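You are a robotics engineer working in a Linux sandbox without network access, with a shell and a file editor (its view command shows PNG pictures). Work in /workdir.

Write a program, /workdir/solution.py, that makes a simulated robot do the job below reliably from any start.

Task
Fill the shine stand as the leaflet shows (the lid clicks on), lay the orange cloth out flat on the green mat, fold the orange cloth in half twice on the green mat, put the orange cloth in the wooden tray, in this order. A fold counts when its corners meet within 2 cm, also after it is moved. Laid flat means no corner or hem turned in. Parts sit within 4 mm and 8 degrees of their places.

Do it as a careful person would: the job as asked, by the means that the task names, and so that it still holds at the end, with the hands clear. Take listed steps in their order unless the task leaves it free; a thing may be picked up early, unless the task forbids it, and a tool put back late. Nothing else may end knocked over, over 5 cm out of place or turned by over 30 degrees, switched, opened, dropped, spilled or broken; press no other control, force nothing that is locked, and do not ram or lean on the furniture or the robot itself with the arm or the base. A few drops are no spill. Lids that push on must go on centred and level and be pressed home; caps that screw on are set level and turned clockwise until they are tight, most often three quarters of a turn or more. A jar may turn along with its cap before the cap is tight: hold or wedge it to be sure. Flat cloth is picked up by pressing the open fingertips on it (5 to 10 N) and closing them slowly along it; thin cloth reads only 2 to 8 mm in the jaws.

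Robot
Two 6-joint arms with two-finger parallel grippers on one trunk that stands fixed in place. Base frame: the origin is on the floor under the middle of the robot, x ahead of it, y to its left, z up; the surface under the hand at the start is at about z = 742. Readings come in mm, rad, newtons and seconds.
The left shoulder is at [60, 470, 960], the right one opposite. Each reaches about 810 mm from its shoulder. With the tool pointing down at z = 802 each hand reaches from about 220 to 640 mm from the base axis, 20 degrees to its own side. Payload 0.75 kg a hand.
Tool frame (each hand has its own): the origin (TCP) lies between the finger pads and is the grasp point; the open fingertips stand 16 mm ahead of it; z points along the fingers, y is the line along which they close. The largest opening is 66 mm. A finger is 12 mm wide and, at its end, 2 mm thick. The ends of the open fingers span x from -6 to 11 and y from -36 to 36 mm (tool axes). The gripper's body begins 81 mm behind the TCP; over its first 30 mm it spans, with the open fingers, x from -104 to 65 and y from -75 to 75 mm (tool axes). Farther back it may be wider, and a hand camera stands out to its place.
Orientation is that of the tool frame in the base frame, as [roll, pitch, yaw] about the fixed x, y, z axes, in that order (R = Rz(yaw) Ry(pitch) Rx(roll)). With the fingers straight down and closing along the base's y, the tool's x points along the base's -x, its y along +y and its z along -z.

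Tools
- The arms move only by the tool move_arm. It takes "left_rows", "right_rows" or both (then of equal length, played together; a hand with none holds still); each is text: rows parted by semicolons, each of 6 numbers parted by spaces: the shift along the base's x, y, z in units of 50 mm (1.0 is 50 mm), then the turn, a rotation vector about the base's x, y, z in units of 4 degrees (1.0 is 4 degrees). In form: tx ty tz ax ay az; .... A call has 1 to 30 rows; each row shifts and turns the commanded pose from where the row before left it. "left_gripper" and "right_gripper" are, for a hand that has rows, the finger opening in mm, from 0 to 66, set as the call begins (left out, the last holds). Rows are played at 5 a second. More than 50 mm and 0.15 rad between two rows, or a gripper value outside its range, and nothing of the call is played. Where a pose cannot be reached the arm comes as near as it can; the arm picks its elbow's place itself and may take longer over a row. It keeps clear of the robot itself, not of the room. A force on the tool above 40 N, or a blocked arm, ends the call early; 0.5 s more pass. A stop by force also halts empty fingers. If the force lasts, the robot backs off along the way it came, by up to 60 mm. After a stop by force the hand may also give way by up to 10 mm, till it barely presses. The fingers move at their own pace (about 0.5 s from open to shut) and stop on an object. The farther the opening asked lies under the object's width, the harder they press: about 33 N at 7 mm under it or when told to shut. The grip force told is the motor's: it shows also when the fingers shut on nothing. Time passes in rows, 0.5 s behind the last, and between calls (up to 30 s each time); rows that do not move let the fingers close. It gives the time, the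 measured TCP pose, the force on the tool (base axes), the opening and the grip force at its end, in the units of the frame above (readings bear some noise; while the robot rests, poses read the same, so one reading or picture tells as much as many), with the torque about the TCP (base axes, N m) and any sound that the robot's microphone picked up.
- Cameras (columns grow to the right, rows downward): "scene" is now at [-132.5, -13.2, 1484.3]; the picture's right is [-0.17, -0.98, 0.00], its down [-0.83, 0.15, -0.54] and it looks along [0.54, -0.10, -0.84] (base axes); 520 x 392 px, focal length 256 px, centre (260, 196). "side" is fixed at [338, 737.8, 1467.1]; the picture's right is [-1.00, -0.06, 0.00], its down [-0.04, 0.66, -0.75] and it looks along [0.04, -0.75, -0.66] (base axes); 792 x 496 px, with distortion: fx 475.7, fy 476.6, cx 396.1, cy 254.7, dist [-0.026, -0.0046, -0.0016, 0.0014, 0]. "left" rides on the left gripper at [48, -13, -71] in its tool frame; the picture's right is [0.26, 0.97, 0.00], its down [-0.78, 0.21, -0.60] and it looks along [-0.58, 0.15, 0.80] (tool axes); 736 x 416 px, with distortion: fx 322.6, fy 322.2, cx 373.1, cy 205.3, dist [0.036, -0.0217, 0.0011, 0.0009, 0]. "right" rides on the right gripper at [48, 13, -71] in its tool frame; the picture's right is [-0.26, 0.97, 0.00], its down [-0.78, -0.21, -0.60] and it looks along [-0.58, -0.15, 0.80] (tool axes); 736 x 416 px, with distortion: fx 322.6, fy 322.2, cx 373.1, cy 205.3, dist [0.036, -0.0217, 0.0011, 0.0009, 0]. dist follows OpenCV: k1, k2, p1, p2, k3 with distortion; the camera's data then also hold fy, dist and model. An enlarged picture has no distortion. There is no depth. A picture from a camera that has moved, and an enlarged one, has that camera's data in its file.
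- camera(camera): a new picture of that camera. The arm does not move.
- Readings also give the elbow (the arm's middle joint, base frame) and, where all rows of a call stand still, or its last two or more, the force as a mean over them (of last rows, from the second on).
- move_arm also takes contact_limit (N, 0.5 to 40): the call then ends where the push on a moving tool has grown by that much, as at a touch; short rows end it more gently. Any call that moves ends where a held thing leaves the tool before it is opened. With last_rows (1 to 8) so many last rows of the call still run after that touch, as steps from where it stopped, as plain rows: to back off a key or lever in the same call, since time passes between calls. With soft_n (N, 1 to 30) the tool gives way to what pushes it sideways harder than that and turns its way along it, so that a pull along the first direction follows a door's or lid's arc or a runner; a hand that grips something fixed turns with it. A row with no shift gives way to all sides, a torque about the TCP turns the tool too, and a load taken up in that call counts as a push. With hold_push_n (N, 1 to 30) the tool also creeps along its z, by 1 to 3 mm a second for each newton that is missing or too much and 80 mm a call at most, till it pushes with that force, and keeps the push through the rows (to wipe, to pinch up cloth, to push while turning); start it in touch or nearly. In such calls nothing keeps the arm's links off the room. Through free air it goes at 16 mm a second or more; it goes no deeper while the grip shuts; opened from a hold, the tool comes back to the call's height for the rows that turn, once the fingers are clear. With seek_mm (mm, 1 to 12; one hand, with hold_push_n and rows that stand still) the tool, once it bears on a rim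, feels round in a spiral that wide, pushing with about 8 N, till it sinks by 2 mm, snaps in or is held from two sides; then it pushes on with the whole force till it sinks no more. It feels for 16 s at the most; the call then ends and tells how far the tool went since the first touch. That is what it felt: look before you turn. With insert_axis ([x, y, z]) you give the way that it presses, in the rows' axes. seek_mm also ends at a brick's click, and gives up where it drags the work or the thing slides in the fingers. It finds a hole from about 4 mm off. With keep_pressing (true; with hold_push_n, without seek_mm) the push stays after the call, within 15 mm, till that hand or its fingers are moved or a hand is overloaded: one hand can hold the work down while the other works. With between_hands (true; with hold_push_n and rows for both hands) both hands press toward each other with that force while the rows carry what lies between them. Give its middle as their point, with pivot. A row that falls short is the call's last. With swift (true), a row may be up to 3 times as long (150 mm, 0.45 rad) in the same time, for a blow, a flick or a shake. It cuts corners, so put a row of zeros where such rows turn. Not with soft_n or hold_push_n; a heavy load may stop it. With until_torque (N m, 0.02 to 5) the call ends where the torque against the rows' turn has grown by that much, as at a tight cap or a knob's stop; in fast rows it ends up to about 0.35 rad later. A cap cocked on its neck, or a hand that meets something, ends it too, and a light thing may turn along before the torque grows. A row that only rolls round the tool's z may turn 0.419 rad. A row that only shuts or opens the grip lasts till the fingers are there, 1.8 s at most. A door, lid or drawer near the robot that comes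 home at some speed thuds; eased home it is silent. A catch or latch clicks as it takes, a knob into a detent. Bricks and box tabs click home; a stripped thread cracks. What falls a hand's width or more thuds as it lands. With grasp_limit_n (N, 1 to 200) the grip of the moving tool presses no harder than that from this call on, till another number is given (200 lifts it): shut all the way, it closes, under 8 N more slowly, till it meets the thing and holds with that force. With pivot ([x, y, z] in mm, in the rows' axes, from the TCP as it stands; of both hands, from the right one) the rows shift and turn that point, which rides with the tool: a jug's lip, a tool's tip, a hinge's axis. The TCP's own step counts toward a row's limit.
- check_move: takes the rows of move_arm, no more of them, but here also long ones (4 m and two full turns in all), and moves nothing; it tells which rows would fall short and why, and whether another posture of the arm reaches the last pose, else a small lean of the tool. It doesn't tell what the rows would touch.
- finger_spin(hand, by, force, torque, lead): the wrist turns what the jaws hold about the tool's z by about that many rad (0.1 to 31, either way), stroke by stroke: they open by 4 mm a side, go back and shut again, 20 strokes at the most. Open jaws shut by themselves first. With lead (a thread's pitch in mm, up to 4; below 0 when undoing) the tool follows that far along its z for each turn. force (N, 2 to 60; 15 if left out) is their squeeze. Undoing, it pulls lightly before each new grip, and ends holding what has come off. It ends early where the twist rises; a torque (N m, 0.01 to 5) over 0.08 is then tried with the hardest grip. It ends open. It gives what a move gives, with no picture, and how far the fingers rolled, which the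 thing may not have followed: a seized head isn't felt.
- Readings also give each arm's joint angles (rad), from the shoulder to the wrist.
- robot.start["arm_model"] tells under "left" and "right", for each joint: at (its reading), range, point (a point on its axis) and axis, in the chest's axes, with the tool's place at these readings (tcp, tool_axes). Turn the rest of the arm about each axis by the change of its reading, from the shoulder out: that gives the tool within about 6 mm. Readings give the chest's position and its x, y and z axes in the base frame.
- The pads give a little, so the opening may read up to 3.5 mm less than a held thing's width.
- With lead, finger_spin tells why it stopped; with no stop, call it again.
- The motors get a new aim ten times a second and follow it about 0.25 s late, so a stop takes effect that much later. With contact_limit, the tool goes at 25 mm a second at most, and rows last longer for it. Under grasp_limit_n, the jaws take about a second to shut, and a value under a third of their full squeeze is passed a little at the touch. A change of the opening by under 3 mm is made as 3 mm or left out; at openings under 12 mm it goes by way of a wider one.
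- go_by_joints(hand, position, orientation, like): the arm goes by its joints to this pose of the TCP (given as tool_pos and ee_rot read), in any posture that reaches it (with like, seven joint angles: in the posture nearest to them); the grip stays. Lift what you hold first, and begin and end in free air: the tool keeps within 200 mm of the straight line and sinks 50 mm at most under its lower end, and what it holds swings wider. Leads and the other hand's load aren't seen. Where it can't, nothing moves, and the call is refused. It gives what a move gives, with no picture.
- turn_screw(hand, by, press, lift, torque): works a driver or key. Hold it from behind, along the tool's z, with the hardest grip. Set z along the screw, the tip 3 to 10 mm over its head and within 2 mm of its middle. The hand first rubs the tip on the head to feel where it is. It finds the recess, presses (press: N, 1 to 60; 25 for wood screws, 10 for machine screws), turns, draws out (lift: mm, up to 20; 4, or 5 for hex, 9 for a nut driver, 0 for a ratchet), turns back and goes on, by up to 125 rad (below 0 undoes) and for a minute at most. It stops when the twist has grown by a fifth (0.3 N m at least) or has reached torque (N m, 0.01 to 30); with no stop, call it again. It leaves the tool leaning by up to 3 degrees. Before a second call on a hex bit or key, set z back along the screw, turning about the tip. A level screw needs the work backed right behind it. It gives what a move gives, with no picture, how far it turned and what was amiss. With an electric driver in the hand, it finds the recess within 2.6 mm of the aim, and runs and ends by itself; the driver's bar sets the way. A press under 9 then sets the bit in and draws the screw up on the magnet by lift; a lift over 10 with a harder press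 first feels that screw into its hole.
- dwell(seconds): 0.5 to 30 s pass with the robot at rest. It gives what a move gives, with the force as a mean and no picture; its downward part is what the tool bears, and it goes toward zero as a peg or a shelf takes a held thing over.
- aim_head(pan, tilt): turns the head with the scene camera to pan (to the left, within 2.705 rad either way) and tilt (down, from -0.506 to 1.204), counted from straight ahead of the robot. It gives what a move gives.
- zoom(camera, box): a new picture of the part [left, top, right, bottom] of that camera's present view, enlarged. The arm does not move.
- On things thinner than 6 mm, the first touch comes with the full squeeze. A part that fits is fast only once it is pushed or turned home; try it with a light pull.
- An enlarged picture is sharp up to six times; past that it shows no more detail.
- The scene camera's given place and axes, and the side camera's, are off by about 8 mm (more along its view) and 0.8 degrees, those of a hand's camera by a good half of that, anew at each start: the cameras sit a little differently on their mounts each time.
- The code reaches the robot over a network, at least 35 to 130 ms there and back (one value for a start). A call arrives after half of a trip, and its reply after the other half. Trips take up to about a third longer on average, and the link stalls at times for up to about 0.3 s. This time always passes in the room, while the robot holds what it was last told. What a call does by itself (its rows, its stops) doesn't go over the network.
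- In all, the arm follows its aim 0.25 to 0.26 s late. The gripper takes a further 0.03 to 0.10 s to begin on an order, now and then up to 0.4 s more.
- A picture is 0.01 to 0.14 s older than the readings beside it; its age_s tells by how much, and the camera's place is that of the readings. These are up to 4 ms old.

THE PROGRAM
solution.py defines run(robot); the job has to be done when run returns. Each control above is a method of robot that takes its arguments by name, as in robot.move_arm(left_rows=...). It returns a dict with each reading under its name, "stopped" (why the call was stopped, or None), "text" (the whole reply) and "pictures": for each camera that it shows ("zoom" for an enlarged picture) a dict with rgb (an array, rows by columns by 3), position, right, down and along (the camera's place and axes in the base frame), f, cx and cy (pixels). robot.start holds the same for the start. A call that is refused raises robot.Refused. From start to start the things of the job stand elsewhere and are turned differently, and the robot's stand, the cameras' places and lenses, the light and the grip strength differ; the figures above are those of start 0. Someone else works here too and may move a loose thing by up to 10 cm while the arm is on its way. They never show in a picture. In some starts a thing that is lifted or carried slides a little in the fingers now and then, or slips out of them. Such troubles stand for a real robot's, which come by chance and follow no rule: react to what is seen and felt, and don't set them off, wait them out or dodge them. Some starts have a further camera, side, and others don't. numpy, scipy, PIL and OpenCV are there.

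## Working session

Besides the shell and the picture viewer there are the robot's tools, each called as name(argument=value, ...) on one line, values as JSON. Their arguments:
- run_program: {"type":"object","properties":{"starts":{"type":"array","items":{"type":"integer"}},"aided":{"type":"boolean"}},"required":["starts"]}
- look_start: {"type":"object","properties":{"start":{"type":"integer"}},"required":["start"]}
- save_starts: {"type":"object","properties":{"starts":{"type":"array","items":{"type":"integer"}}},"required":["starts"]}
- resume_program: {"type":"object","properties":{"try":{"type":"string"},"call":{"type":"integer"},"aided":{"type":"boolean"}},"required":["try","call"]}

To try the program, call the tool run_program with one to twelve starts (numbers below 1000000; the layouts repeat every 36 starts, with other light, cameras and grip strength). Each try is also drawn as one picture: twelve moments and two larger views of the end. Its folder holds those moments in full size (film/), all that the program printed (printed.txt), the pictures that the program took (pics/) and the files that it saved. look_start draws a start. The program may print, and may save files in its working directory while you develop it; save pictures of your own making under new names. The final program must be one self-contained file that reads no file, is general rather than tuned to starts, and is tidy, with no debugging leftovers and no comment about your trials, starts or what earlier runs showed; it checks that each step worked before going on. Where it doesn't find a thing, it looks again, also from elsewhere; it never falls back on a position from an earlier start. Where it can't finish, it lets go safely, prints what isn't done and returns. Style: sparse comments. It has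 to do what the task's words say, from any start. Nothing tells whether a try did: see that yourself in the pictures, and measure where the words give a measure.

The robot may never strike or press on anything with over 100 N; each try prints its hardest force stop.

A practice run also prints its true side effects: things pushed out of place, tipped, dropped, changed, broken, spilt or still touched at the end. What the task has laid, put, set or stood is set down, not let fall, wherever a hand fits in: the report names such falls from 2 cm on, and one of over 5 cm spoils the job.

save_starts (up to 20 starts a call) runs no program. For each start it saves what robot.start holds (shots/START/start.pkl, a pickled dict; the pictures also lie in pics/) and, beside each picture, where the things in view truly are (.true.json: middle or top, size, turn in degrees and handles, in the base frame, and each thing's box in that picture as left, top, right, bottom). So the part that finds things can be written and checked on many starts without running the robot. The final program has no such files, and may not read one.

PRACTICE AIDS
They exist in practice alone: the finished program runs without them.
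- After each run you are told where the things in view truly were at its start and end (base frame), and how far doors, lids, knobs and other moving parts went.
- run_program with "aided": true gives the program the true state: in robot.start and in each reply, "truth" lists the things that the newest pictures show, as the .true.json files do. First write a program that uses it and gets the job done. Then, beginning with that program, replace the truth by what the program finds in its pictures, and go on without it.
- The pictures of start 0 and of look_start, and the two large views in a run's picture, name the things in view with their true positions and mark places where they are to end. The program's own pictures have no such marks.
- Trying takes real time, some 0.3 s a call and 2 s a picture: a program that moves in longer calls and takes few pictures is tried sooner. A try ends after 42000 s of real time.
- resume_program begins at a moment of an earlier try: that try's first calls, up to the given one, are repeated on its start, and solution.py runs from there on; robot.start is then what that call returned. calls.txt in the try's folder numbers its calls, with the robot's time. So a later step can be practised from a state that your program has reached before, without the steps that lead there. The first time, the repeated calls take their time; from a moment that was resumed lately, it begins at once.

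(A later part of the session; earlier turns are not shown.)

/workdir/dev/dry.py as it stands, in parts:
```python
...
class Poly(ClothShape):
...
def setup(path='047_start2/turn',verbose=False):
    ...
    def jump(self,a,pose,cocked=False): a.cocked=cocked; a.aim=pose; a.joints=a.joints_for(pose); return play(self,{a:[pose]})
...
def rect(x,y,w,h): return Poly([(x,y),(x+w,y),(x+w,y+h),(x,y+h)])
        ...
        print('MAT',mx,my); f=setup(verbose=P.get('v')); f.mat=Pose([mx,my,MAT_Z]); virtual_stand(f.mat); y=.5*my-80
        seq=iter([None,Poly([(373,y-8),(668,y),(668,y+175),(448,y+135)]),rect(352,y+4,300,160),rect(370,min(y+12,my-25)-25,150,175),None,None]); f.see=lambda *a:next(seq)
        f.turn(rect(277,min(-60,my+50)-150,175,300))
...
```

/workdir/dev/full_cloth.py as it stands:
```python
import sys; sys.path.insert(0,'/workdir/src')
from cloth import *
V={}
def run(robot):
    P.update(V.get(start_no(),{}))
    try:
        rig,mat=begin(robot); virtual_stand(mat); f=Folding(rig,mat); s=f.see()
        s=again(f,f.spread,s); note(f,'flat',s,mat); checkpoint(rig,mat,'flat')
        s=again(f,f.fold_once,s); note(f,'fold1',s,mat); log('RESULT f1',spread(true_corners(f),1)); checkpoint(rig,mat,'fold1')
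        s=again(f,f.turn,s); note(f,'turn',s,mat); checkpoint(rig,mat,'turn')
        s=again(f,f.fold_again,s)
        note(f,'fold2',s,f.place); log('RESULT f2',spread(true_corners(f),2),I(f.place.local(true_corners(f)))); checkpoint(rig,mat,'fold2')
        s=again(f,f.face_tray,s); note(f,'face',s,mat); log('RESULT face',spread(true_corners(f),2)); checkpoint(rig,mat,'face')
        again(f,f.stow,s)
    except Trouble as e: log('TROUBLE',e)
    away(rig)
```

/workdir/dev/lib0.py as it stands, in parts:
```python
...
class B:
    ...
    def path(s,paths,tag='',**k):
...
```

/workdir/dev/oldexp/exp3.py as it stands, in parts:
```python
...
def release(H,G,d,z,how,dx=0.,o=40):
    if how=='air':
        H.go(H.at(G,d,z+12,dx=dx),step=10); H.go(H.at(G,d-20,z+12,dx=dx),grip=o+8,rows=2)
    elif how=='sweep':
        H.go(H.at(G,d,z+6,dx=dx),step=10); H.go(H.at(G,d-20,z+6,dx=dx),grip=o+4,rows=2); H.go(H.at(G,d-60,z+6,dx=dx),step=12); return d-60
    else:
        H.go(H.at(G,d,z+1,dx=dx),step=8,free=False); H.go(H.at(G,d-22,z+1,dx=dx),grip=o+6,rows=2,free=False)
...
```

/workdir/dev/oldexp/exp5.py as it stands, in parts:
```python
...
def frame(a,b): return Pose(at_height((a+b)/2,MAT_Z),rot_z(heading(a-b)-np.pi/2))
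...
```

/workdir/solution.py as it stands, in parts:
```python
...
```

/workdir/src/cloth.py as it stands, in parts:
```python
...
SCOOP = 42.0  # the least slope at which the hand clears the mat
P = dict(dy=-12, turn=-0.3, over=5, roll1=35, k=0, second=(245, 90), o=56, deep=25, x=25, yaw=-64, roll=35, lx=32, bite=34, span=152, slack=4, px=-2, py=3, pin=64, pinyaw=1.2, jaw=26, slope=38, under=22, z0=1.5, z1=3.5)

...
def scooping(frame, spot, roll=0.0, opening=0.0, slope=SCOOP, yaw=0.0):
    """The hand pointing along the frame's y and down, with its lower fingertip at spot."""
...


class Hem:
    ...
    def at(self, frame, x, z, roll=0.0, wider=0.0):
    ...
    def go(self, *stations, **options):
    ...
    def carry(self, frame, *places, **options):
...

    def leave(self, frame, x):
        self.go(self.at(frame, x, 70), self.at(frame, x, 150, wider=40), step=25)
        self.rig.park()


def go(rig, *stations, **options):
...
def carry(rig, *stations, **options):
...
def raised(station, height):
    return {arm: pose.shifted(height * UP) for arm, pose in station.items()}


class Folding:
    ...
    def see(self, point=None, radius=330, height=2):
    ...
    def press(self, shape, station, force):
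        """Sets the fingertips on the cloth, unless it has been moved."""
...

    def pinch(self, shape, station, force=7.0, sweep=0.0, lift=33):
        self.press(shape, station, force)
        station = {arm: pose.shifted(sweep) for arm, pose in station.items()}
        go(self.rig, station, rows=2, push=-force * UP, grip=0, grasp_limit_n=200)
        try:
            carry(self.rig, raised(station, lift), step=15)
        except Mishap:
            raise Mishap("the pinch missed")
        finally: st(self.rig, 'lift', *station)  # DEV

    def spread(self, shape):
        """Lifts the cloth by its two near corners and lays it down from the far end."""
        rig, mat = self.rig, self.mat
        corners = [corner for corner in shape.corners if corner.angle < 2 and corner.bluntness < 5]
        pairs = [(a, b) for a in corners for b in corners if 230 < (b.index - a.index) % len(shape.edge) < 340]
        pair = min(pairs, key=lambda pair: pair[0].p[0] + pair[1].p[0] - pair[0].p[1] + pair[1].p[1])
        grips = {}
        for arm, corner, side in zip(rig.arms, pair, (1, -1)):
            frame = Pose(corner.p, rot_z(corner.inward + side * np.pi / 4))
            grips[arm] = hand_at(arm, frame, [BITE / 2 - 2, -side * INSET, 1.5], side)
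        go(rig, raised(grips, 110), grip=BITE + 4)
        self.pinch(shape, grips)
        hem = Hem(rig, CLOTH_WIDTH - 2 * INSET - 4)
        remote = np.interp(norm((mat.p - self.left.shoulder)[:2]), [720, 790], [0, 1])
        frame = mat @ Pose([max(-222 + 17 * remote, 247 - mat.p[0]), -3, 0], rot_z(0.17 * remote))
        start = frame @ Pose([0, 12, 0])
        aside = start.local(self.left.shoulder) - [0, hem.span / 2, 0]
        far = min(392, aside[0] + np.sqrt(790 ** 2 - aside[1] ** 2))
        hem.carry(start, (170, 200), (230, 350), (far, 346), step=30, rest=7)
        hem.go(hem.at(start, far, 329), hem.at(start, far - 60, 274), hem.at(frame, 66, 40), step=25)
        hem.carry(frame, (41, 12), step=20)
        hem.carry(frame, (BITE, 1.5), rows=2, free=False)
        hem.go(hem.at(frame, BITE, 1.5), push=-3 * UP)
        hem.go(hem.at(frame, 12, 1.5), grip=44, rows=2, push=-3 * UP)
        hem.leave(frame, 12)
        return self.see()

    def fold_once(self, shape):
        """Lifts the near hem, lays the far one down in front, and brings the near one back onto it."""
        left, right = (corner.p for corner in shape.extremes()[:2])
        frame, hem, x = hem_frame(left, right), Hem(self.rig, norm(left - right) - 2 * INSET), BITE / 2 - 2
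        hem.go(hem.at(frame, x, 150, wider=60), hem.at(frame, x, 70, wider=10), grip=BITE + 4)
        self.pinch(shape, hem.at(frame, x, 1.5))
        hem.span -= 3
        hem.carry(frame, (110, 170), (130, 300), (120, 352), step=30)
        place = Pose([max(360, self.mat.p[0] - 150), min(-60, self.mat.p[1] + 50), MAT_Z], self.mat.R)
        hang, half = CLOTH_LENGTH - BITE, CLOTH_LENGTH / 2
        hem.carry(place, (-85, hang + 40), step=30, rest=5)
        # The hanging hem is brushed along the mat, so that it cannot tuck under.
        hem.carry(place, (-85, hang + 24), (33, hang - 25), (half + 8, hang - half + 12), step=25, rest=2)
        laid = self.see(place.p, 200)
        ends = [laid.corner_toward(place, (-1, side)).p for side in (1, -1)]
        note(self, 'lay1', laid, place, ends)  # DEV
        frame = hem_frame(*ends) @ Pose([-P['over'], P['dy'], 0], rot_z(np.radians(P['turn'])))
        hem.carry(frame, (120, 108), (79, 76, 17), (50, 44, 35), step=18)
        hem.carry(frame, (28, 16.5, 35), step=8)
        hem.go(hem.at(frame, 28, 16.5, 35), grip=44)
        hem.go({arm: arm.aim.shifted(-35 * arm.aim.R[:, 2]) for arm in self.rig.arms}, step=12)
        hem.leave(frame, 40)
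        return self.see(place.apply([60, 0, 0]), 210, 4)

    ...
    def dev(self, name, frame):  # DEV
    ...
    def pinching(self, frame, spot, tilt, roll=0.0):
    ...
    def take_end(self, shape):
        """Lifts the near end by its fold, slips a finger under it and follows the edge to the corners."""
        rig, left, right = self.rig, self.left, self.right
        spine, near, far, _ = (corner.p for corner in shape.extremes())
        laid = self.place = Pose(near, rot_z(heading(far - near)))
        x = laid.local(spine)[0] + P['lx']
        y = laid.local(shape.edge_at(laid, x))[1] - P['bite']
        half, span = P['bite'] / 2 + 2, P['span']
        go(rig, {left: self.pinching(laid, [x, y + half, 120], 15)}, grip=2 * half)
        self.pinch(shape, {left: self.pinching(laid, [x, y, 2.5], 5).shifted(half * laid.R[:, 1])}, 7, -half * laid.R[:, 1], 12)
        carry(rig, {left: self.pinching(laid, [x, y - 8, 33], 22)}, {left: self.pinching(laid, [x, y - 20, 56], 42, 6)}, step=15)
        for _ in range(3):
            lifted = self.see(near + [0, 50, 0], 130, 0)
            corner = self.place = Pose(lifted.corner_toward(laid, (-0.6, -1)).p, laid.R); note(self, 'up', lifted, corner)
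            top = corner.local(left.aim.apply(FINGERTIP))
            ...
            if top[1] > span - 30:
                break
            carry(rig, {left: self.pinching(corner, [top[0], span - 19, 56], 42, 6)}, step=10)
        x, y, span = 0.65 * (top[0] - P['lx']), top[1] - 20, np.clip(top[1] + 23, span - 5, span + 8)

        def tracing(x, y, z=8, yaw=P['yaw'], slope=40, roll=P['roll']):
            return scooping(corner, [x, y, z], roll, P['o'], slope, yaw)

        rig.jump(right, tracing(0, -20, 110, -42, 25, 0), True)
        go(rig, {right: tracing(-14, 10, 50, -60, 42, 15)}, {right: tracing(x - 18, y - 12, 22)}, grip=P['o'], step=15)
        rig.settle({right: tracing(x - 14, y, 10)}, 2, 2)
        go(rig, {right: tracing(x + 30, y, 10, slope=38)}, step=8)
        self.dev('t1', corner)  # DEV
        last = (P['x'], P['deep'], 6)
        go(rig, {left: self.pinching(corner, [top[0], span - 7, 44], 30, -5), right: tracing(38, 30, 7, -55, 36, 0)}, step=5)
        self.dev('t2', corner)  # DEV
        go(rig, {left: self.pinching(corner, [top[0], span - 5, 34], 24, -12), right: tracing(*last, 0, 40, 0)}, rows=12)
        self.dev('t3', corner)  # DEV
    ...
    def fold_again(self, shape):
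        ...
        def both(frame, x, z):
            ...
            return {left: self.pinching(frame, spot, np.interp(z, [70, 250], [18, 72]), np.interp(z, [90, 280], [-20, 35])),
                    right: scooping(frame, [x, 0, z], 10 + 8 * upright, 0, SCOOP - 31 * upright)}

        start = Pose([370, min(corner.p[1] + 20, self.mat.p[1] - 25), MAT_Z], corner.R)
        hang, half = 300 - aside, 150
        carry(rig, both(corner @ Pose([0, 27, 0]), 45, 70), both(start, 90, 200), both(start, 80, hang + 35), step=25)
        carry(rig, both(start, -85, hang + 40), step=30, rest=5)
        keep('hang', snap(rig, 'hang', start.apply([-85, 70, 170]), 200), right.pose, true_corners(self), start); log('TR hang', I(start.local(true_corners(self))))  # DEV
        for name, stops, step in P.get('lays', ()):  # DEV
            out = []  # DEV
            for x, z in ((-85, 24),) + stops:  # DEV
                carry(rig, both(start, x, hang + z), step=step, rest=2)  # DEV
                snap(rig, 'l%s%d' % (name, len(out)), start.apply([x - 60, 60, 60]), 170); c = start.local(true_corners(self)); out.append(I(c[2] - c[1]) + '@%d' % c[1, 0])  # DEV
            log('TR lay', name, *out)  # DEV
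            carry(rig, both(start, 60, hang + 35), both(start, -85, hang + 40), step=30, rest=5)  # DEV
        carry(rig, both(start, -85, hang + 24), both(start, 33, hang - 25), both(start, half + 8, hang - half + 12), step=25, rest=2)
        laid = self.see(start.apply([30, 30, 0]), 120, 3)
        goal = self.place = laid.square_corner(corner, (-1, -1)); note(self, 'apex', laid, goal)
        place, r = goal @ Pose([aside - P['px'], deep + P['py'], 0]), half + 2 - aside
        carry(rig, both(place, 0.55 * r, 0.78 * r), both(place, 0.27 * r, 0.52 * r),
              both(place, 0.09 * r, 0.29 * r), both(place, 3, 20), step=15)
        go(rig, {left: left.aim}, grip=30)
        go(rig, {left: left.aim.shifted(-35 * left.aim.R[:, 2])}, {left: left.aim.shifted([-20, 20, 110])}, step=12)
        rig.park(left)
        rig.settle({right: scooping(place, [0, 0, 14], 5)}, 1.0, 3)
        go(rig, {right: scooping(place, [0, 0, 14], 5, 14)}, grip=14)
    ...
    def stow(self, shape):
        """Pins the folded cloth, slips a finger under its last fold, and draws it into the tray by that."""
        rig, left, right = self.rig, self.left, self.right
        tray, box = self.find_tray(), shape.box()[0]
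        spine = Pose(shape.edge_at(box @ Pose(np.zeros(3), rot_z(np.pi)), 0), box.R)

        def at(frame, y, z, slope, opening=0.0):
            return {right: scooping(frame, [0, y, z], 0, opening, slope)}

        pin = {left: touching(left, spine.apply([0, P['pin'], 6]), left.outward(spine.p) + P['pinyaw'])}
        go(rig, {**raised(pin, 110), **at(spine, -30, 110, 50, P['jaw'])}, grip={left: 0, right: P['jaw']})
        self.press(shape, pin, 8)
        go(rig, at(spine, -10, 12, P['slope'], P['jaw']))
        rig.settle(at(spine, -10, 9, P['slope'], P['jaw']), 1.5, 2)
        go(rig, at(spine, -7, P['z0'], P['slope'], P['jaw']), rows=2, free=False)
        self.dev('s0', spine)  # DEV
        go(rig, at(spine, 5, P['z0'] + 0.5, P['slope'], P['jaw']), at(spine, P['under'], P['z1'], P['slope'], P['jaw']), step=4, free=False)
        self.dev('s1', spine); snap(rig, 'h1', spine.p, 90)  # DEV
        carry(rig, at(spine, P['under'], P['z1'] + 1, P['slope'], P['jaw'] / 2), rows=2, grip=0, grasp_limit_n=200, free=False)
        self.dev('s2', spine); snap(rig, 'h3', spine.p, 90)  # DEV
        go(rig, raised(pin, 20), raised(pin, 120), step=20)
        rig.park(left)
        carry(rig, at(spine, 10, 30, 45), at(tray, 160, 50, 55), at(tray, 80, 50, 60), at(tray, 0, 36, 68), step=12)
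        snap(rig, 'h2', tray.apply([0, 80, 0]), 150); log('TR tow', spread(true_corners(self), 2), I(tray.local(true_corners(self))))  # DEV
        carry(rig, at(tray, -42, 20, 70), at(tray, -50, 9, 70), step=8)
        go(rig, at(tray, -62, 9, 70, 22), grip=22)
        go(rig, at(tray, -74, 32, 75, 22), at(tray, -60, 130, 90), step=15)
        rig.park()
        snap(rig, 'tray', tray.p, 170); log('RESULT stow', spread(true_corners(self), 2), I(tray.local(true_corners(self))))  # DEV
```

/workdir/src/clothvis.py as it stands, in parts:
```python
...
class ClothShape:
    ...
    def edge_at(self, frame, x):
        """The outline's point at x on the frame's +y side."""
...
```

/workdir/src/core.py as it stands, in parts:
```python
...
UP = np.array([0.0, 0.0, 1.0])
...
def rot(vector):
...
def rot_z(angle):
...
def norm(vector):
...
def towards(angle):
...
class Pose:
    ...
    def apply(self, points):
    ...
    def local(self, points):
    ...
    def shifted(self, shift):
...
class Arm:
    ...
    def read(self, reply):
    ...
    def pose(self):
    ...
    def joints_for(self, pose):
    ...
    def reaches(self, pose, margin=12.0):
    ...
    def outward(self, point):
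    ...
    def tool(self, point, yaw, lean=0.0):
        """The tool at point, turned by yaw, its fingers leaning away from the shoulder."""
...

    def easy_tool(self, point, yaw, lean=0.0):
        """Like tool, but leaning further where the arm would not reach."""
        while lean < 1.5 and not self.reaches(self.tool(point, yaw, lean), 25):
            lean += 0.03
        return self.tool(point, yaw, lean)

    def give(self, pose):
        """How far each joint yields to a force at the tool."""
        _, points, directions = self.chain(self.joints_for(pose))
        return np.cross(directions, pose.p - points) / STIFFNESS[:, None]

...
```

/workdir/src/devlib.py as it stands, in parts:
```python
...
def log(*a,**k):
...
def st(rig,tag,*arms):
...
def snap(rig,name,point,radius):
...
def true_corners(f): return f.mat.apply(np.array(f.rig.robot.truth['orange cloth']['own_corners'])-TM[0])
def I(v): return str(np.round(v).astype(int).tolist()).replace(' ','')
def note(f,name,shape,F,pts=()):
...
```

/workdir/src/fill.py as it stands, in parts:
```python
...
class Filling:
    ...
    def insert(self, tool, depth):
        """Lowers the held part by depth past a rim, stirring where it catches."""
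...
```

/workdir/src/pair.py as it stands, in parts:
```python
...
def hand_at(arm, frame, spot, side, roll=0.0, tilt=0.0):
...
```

View /workdir/tmp/v.png

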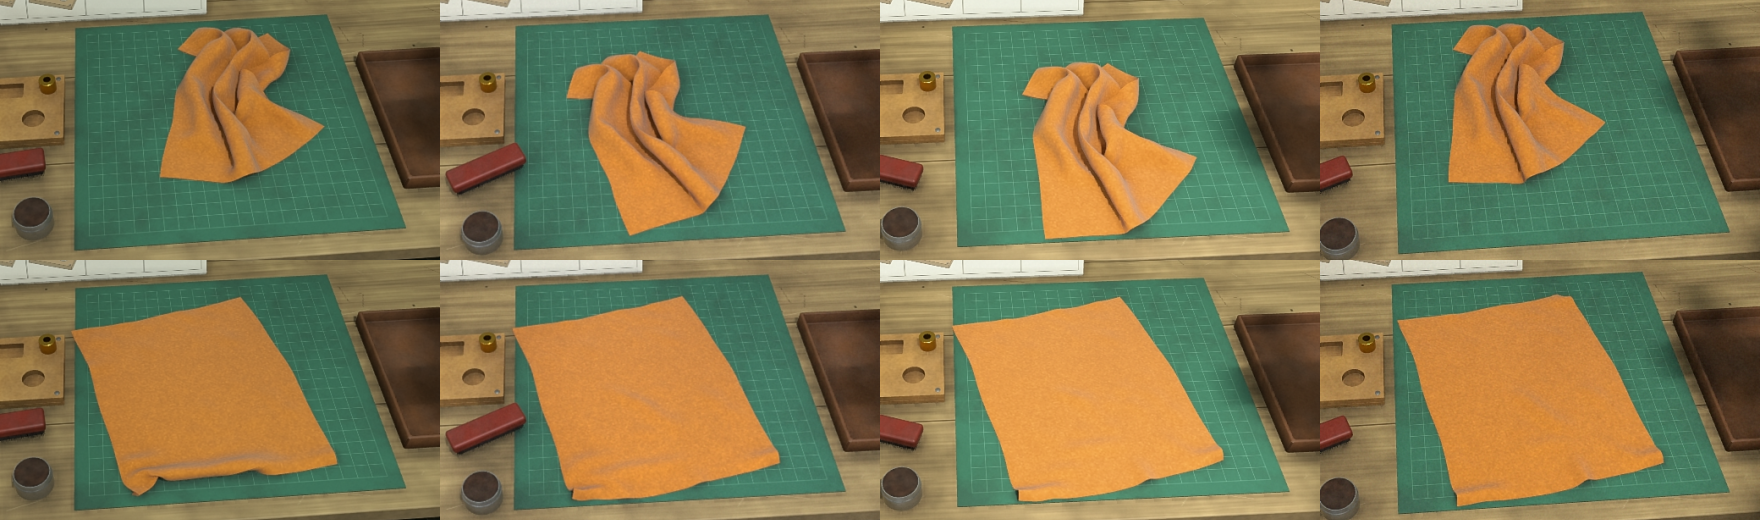

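```bash
cd /workdir && cp src/cloth.py dev/cloth_069.py && python3 - <<'E'
s=open('src/cloth.py').read()
def rep(a,b,c=1):
    global s
    assert s.count(a)>=1,a
    s=s.replace(a,b)
# pinch without sweep
rep("""    def pinch(self, shape, station, force=7.0, sweep=0.0, lift=33):
        self.press(shape, station, force)
        station = {arm: pose.shifted(sweep) for arm, pose in station.items()}
        go(self.rig, station, rows=2, push=-force * UP, grip=0, grasp_limit_n=200)
""","""    def pinch(self, shape, station, force=7.0, lift=33):
        self.press(shape, station, force)
        go(self.rig, station, rows=2, push=-force * UP, grip=0, grasp_limit_n=200)
        st(self.rig, 'shut', *station)  # DEV
""")
rep("""        frame = mat @ Pose([max(-222 + 17 * remote, 247 - mat.p[0]), -3, 0], rot_z(0.17 * remote))
        start = frame @ Pose([0, 12, 0])
""","""        frame = mat @ Pose([max(-222 + 17 * remote, 247 - mat.p[0]), -6, 0], rot_z(0.17 * remote))
        start = frame @ Pose([0, 12 - 8 * remote, 0])
""")
rep("far = min(392, aside[0]","far = min(425 - 10 * remote, mat.p[0] + 205 - frame.p[0], aside[0]")
rep("""hem.at(start, far - 60, 274), hem.at(frame, 66, 40), step=25)
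""","""hem.at(start, min(far - 60, 340), 282), hem.at(frame, 100, 70), step=25)
        if P['air']:
            hem.carry(frame, (62, 40, 35), step=18)
            hem.release(frame @ Pose([10, 0, 0]))
            return self.see()
""")
rep("""        hem.carry(frame, (28, 16.5, 35), step=8)
        hem.go(hem.at(frame, 28, 16.5, 35), grip=44)
        hem.go({arm: arm.aim.shifted(-35 * arm.aim.R[:, 2]) for arm in self.rig.arms}, step=12)
        hem.leave(frame, 40)
""","""        hem.release(frame)
""")
rep("""    def leave(self, frame, x):
""","""    def release(self, frame):
        self.carry(frame, (28, 16.5, 35), step=8)
        self.go(self.at(frame, 28, 16.5, 35), grip=44)
        self.go({arm: arm.aim.shifted(-35 * arm.aim.R[:, 2]) for arm in self.rig.arms}, step=12)
        self.leave(frame, 40)

    def leave(self, frame, x):
""")
a=s.index("        y = laid.local(shape.edge_at(laid, x))[1] - P['bite']"); b=s.index("        def tracing(")
s=s[:a]+'''        corner, span = laid, laid.local(shape.edge_at(laid, x))[1] - P['bite']
        pin = {right: scooping(laid, [x, 55, 3], slope=46)}
        rig.jump(right, scooping(laid, [0, -20, 110], slope=30), True)
        go(rig, {left: self.pinching(laid, [x, span, 120], 15), **raised(pin, 50)}, grip={left: 2 * P['bite'] + 10, right: 0})
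        self.press(shape, pin, 9)
        self.pinch(None, {left: self.pinching(laid, [x, span, 2.5], P['tilt'])}, P['force'], 12)
        carry(rig, {left: self.pinching(laid, [x, span - 12, 33], 22)}, {left: self.pinching(laid, [x, span - 25, 56], 42, 6)}, step=15)
        self.dev('t0', corner); snap(rig, 'up', near + [0, 50, 0], 130); log('TR span', round(span), round(x))  # DEV
        go(rig, raised(pin, 25), step=12)
        top = [x, span - 25]
        x, y = 0.65 * (x - P['lx']), span - 45

'''+s[b:]
rep("        rig.jump(right, tracing(0, -20, 110, -42, 25, 0), True)\n","")
rep("bite=34","bite=19, tilt=4, force=6, air=0, zig=12")
a=s.index("        for name, stops, step in P.get('lays'"); b=s.index("        goal = self.place = laid.square_corner")
s=s[:a]+'''        carry(rig, *(both(start, x, hang + z) for x, z in ((-85, 24), (33, -8), (100, -60), (180, -138))), step=14, rest=2)
        laid = self.see(start.apply([70, 30, 0]), 120, 3)
'''+s[b:]
rep("""        go(rig, at(spine, 5, P['z0'] + 0.5, P['slope'], P['jaw']), at(spine, P['under'], P['z1'], P['slope'], P['jaw']), step=4, free=False)
""","""        # Moving to and fro, the finger slides under the fold instead of pushing it along.
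        go(rig, *(at(spine @ Pose([P['zig'] * x, 0, 0]), y, P['z0'] + max(y, 0) / 20, P['slope'], P['jaw'])
                  for x, y in zip((1, -1, 1, -1, 1, -1, 1, -1, 0), np.linspace(-4, P['under'], 9))), step=12, rest=1, free=False)
""")
rep("carry(rig, at(spine, P['under'], P['z1'] + 1, P['slope'], P['jaw'] / 2), rows=2,","carry(rig, {right: right.aim}, rows=2,")
rep("under=22","under=19")
open('src/cloth.py','w').write(s)
s=open('dev/dry.py').read()
rep("Poly([(373,y-8),(668,y),(668,y+175),(448,y+135)]),",""); rep("rect(370,min(y+12,my-25)-25,","rect(418,min(y+12,my-25)-25,")
open('dev/dry.py','w').write(s)
s=open('dev/full_cloth.py').read()
s=s.replace("note(f,'flat',s,mat);","note(f,'flat',s,mat); log('RESULT flat',rig.robot.truth['orange cloth']['lies_open'],I(norm(true_corners(f)-np.roll(true_corners(f),-1,0))));")
open('dev/full_cloth.py','w').write(s)
s=s.replace("V={}","V={k:dict(air=1) for k in (3,5,7,9,12,15,16)}")
open('solution.py','w').write(s)
E
python3 dev/dry.py "my=[-100,-200]" | grep -v "stand"
```

```text
MAT 445 -100
line  211  right singular 0.13  right step 0.60
line  280  right step 0.45  right span 603
line  309  gap 8
MAT 445 -200
MAT 545 -100
line  211  right singular 0.13  right step 0.60
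line  280  right step 0.45  right span 603
MAT 545 -200
line  211  right singular 0.22
```

```bash
cd /workdir && sed -n '276,284p' src/cloth.py && python3 - <<'E'
import sys; sys.path.insert(0,'dev')
from dry import *
f=setup(); r=f.right; r.cocked=True
for y in (-120,-180):
  L=Pose([372,y,MAT_Z])
  for spot,roll,slope,yaw in (([45,55,3],0,46,0),([45,55,53],0,46,0),([45,55,100],0,50,0),([45,55,3],0,46,-30),([45,55,53],0,46,-30),([45,55,3],0,46,-45),([45,55,53],0,46,-45),([0,-20,110],0,25,-42)):
    p=scooping(L,spot,roll,0,slope,yaw); print(y,spot,slope,yaw,r.joints_for(p))
r.cocked=False
for c in ([495,-62],[495,-40],[510,-40]):
  for z in (5,125):
    p=hand_at(r,Pose([*c,MAT_Z]),[10,0,5],1).shifted((z-5)*UP); print(c,z,r.joints_for(p),norm(p.p-p.R[:,2]*HAND-r.shoulder))
E
```

```text
        def on(part):
            return {right: hand_at(right, start.moved(part * start.twist_to(goal)), [10, 0, 5], 1)}

        go(rig, raised(on(0), 120), grip=60)
        self.press(shape, on(0), 7)
        go(rig, *map(on, np.linspace(0, 1, 21)[1:]), push=-7 * UP, rest=1)
        go(rig, raised(on(1), 20), raised(on(1), 120), step=20)
        rig.park()
-120 [45, 55, 3] 46 0 [ 0.61  0.77  1.68 -1.77 -0.63  2.62]
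-120 [45, 55, 53] 46 0 [ 0.61  0.65  1.7  -1.9  -0.66  2.78]
-120 [45, 55, 100] 50 0 [ 0.63  0.54  1.66 -2.17 -0.71  3.08]
-120 [45, 55, 3] 46 -30 [ 0.76  0.69  1.89 -0.76 -0.29  2.12]
-120 [45, 55, 53] 46 -30 [ 0.76  0.55  1.91 -1.14 -0.22  2.52]
-120 [45, 55, 3] 46 -45 [ 0.86  0.68  1.92  0.26 -0.24  1.39]
-120 [45, 55, 53] 46 -45 [ 0.86  0.54  1.94  0.46 -0.13  1.18]
-120 [0, -20, 110] 25 -42 [ 0.77  0.34  2.45 -0.04 -0.8   1.58]
-180 [45, 55, 3] 46 0 [ 0.49  0.71  1.83 -1.74 -0.68  2.45]
-180 [45, 55, 53] 46 0 [ 0.49  0.58  1.85 -1.87 -0.71  2.62]
-180 [45, 55, 100] 50 0 [ 0.51  0.46  1.81 -2.12 -0.74  2.92]
-180 [45, 55, 3] 46 -30 [ 0.64  0.62  2.06 -0.78 -0.4   2.03]
-180 [45, 55, 53] 46 -30 [ 0.64  0.48  2.08 -1.06 -0.32  2.33]
-180 [45, 55, 3] 46 -45 [ 0.74  0.61  2.09 -0.04 -0.35  1.6 ]
-180 [45, 55, 53] 46 -45 [ 0.74  0.46  2.12 -0.09 -0.22  1.65]
-180 [0, -20, 110] 25 -42 [ 0.58  0.29  2.58 -0.27 -0.89  1.64]
[495, -62] 5 [ 0.71  1.14  0.65  0.12  1.26 -0.9 ] 590.670273641273
[495, -62] 125 [ 0.71  1.06  0.42  0.12  1.58 -0.87] 603.2853128495717
[495, -40] 5 [ 0.71  1.14  0.66  0.21  1.19 -0.93] 590.4141132500308
[495, -40] 125 [ 0.71  1.05  0.44  0.2   1.5  -0.88] 602.5156313316917
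[510, -40] 5 [ 0.67  1.14  0.69  0.31  1.12 -1.02] 587.9253238739393
[510, -40] 125 [ 0.67  1.02  0.52  0.29  1.39 -0.94] 599.088001018938
```

```bash
cd /workdir && cat > dev/ed.py <<'E'
"tiny editor: with Ed(path) as e: e.rep(a,b); e.cut(a,b,new)"
class Ed:
    def __init__(s,p): s.p='/workdir/'+p; s.s=open(s.p).read()
    def __enter__(s): return s
    def __exit__(s,t,*a):
        if t is None: open(s.p,'w').write(s.s)
    def rep(s,a,b):
        assert a in s.s,a
        s.s=s.s.replace(a,b)
    def cut(s,a,b,new):
        i=s.s.index(a); j=len(s.s) if b is None else s.s.index(b,i); s.s=s.s[:i]+new+s.s[j:]
E
PYTHONPATH=dev python3 - <<'E'
from ed import Ed
with Ed('src/core.py') as e:
    e.cut("    def easy_tool(","    def give(",'''    def eased(self, pose, margin=14.0):
        """The pose, leaning further where the arm would not reach it."""
        lean = rot(0.03 * np.cross(towards(self.outward(pose.p)), UP))
        for _ in range(50):
            if not self.reaches(pose, margin):
                pose = Pose(pose.p, lean @ pose.R)
        return pose

    def easy_tool(self, point, yaw, lean=0.0):
        return self.eased(self.tool(point, yaw, lean), 25)

''')
with Ed('src/cloth.py') as e:
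    e.rep("return {arm: pose.shifted(height * UP) for","return {arm: arm.eased(pose.shifted(height * UP), 9) for")
    e.rep("slope=46)}","slope=44)}")
    e.rep("rig.jump(right, scooping(laid, [0, -20, 110], slope=30), True)","rig.jump(right, scooping(laid, [x, 30, 90], slope=38), True)")
    e.rep("{right: tracing(-14, 10, 50, -60, 42, 15)}","{right: tracing(-14, 10, 40, -45, 34, 5)}")
E
python3 dev/dry.py "my=[-100,-200]" | grep -v "stand"
```

```text
MAT 445 -100
line  309  gap 8
MAT 445 -200
MAT 545 -100
MAT 545 -200
```

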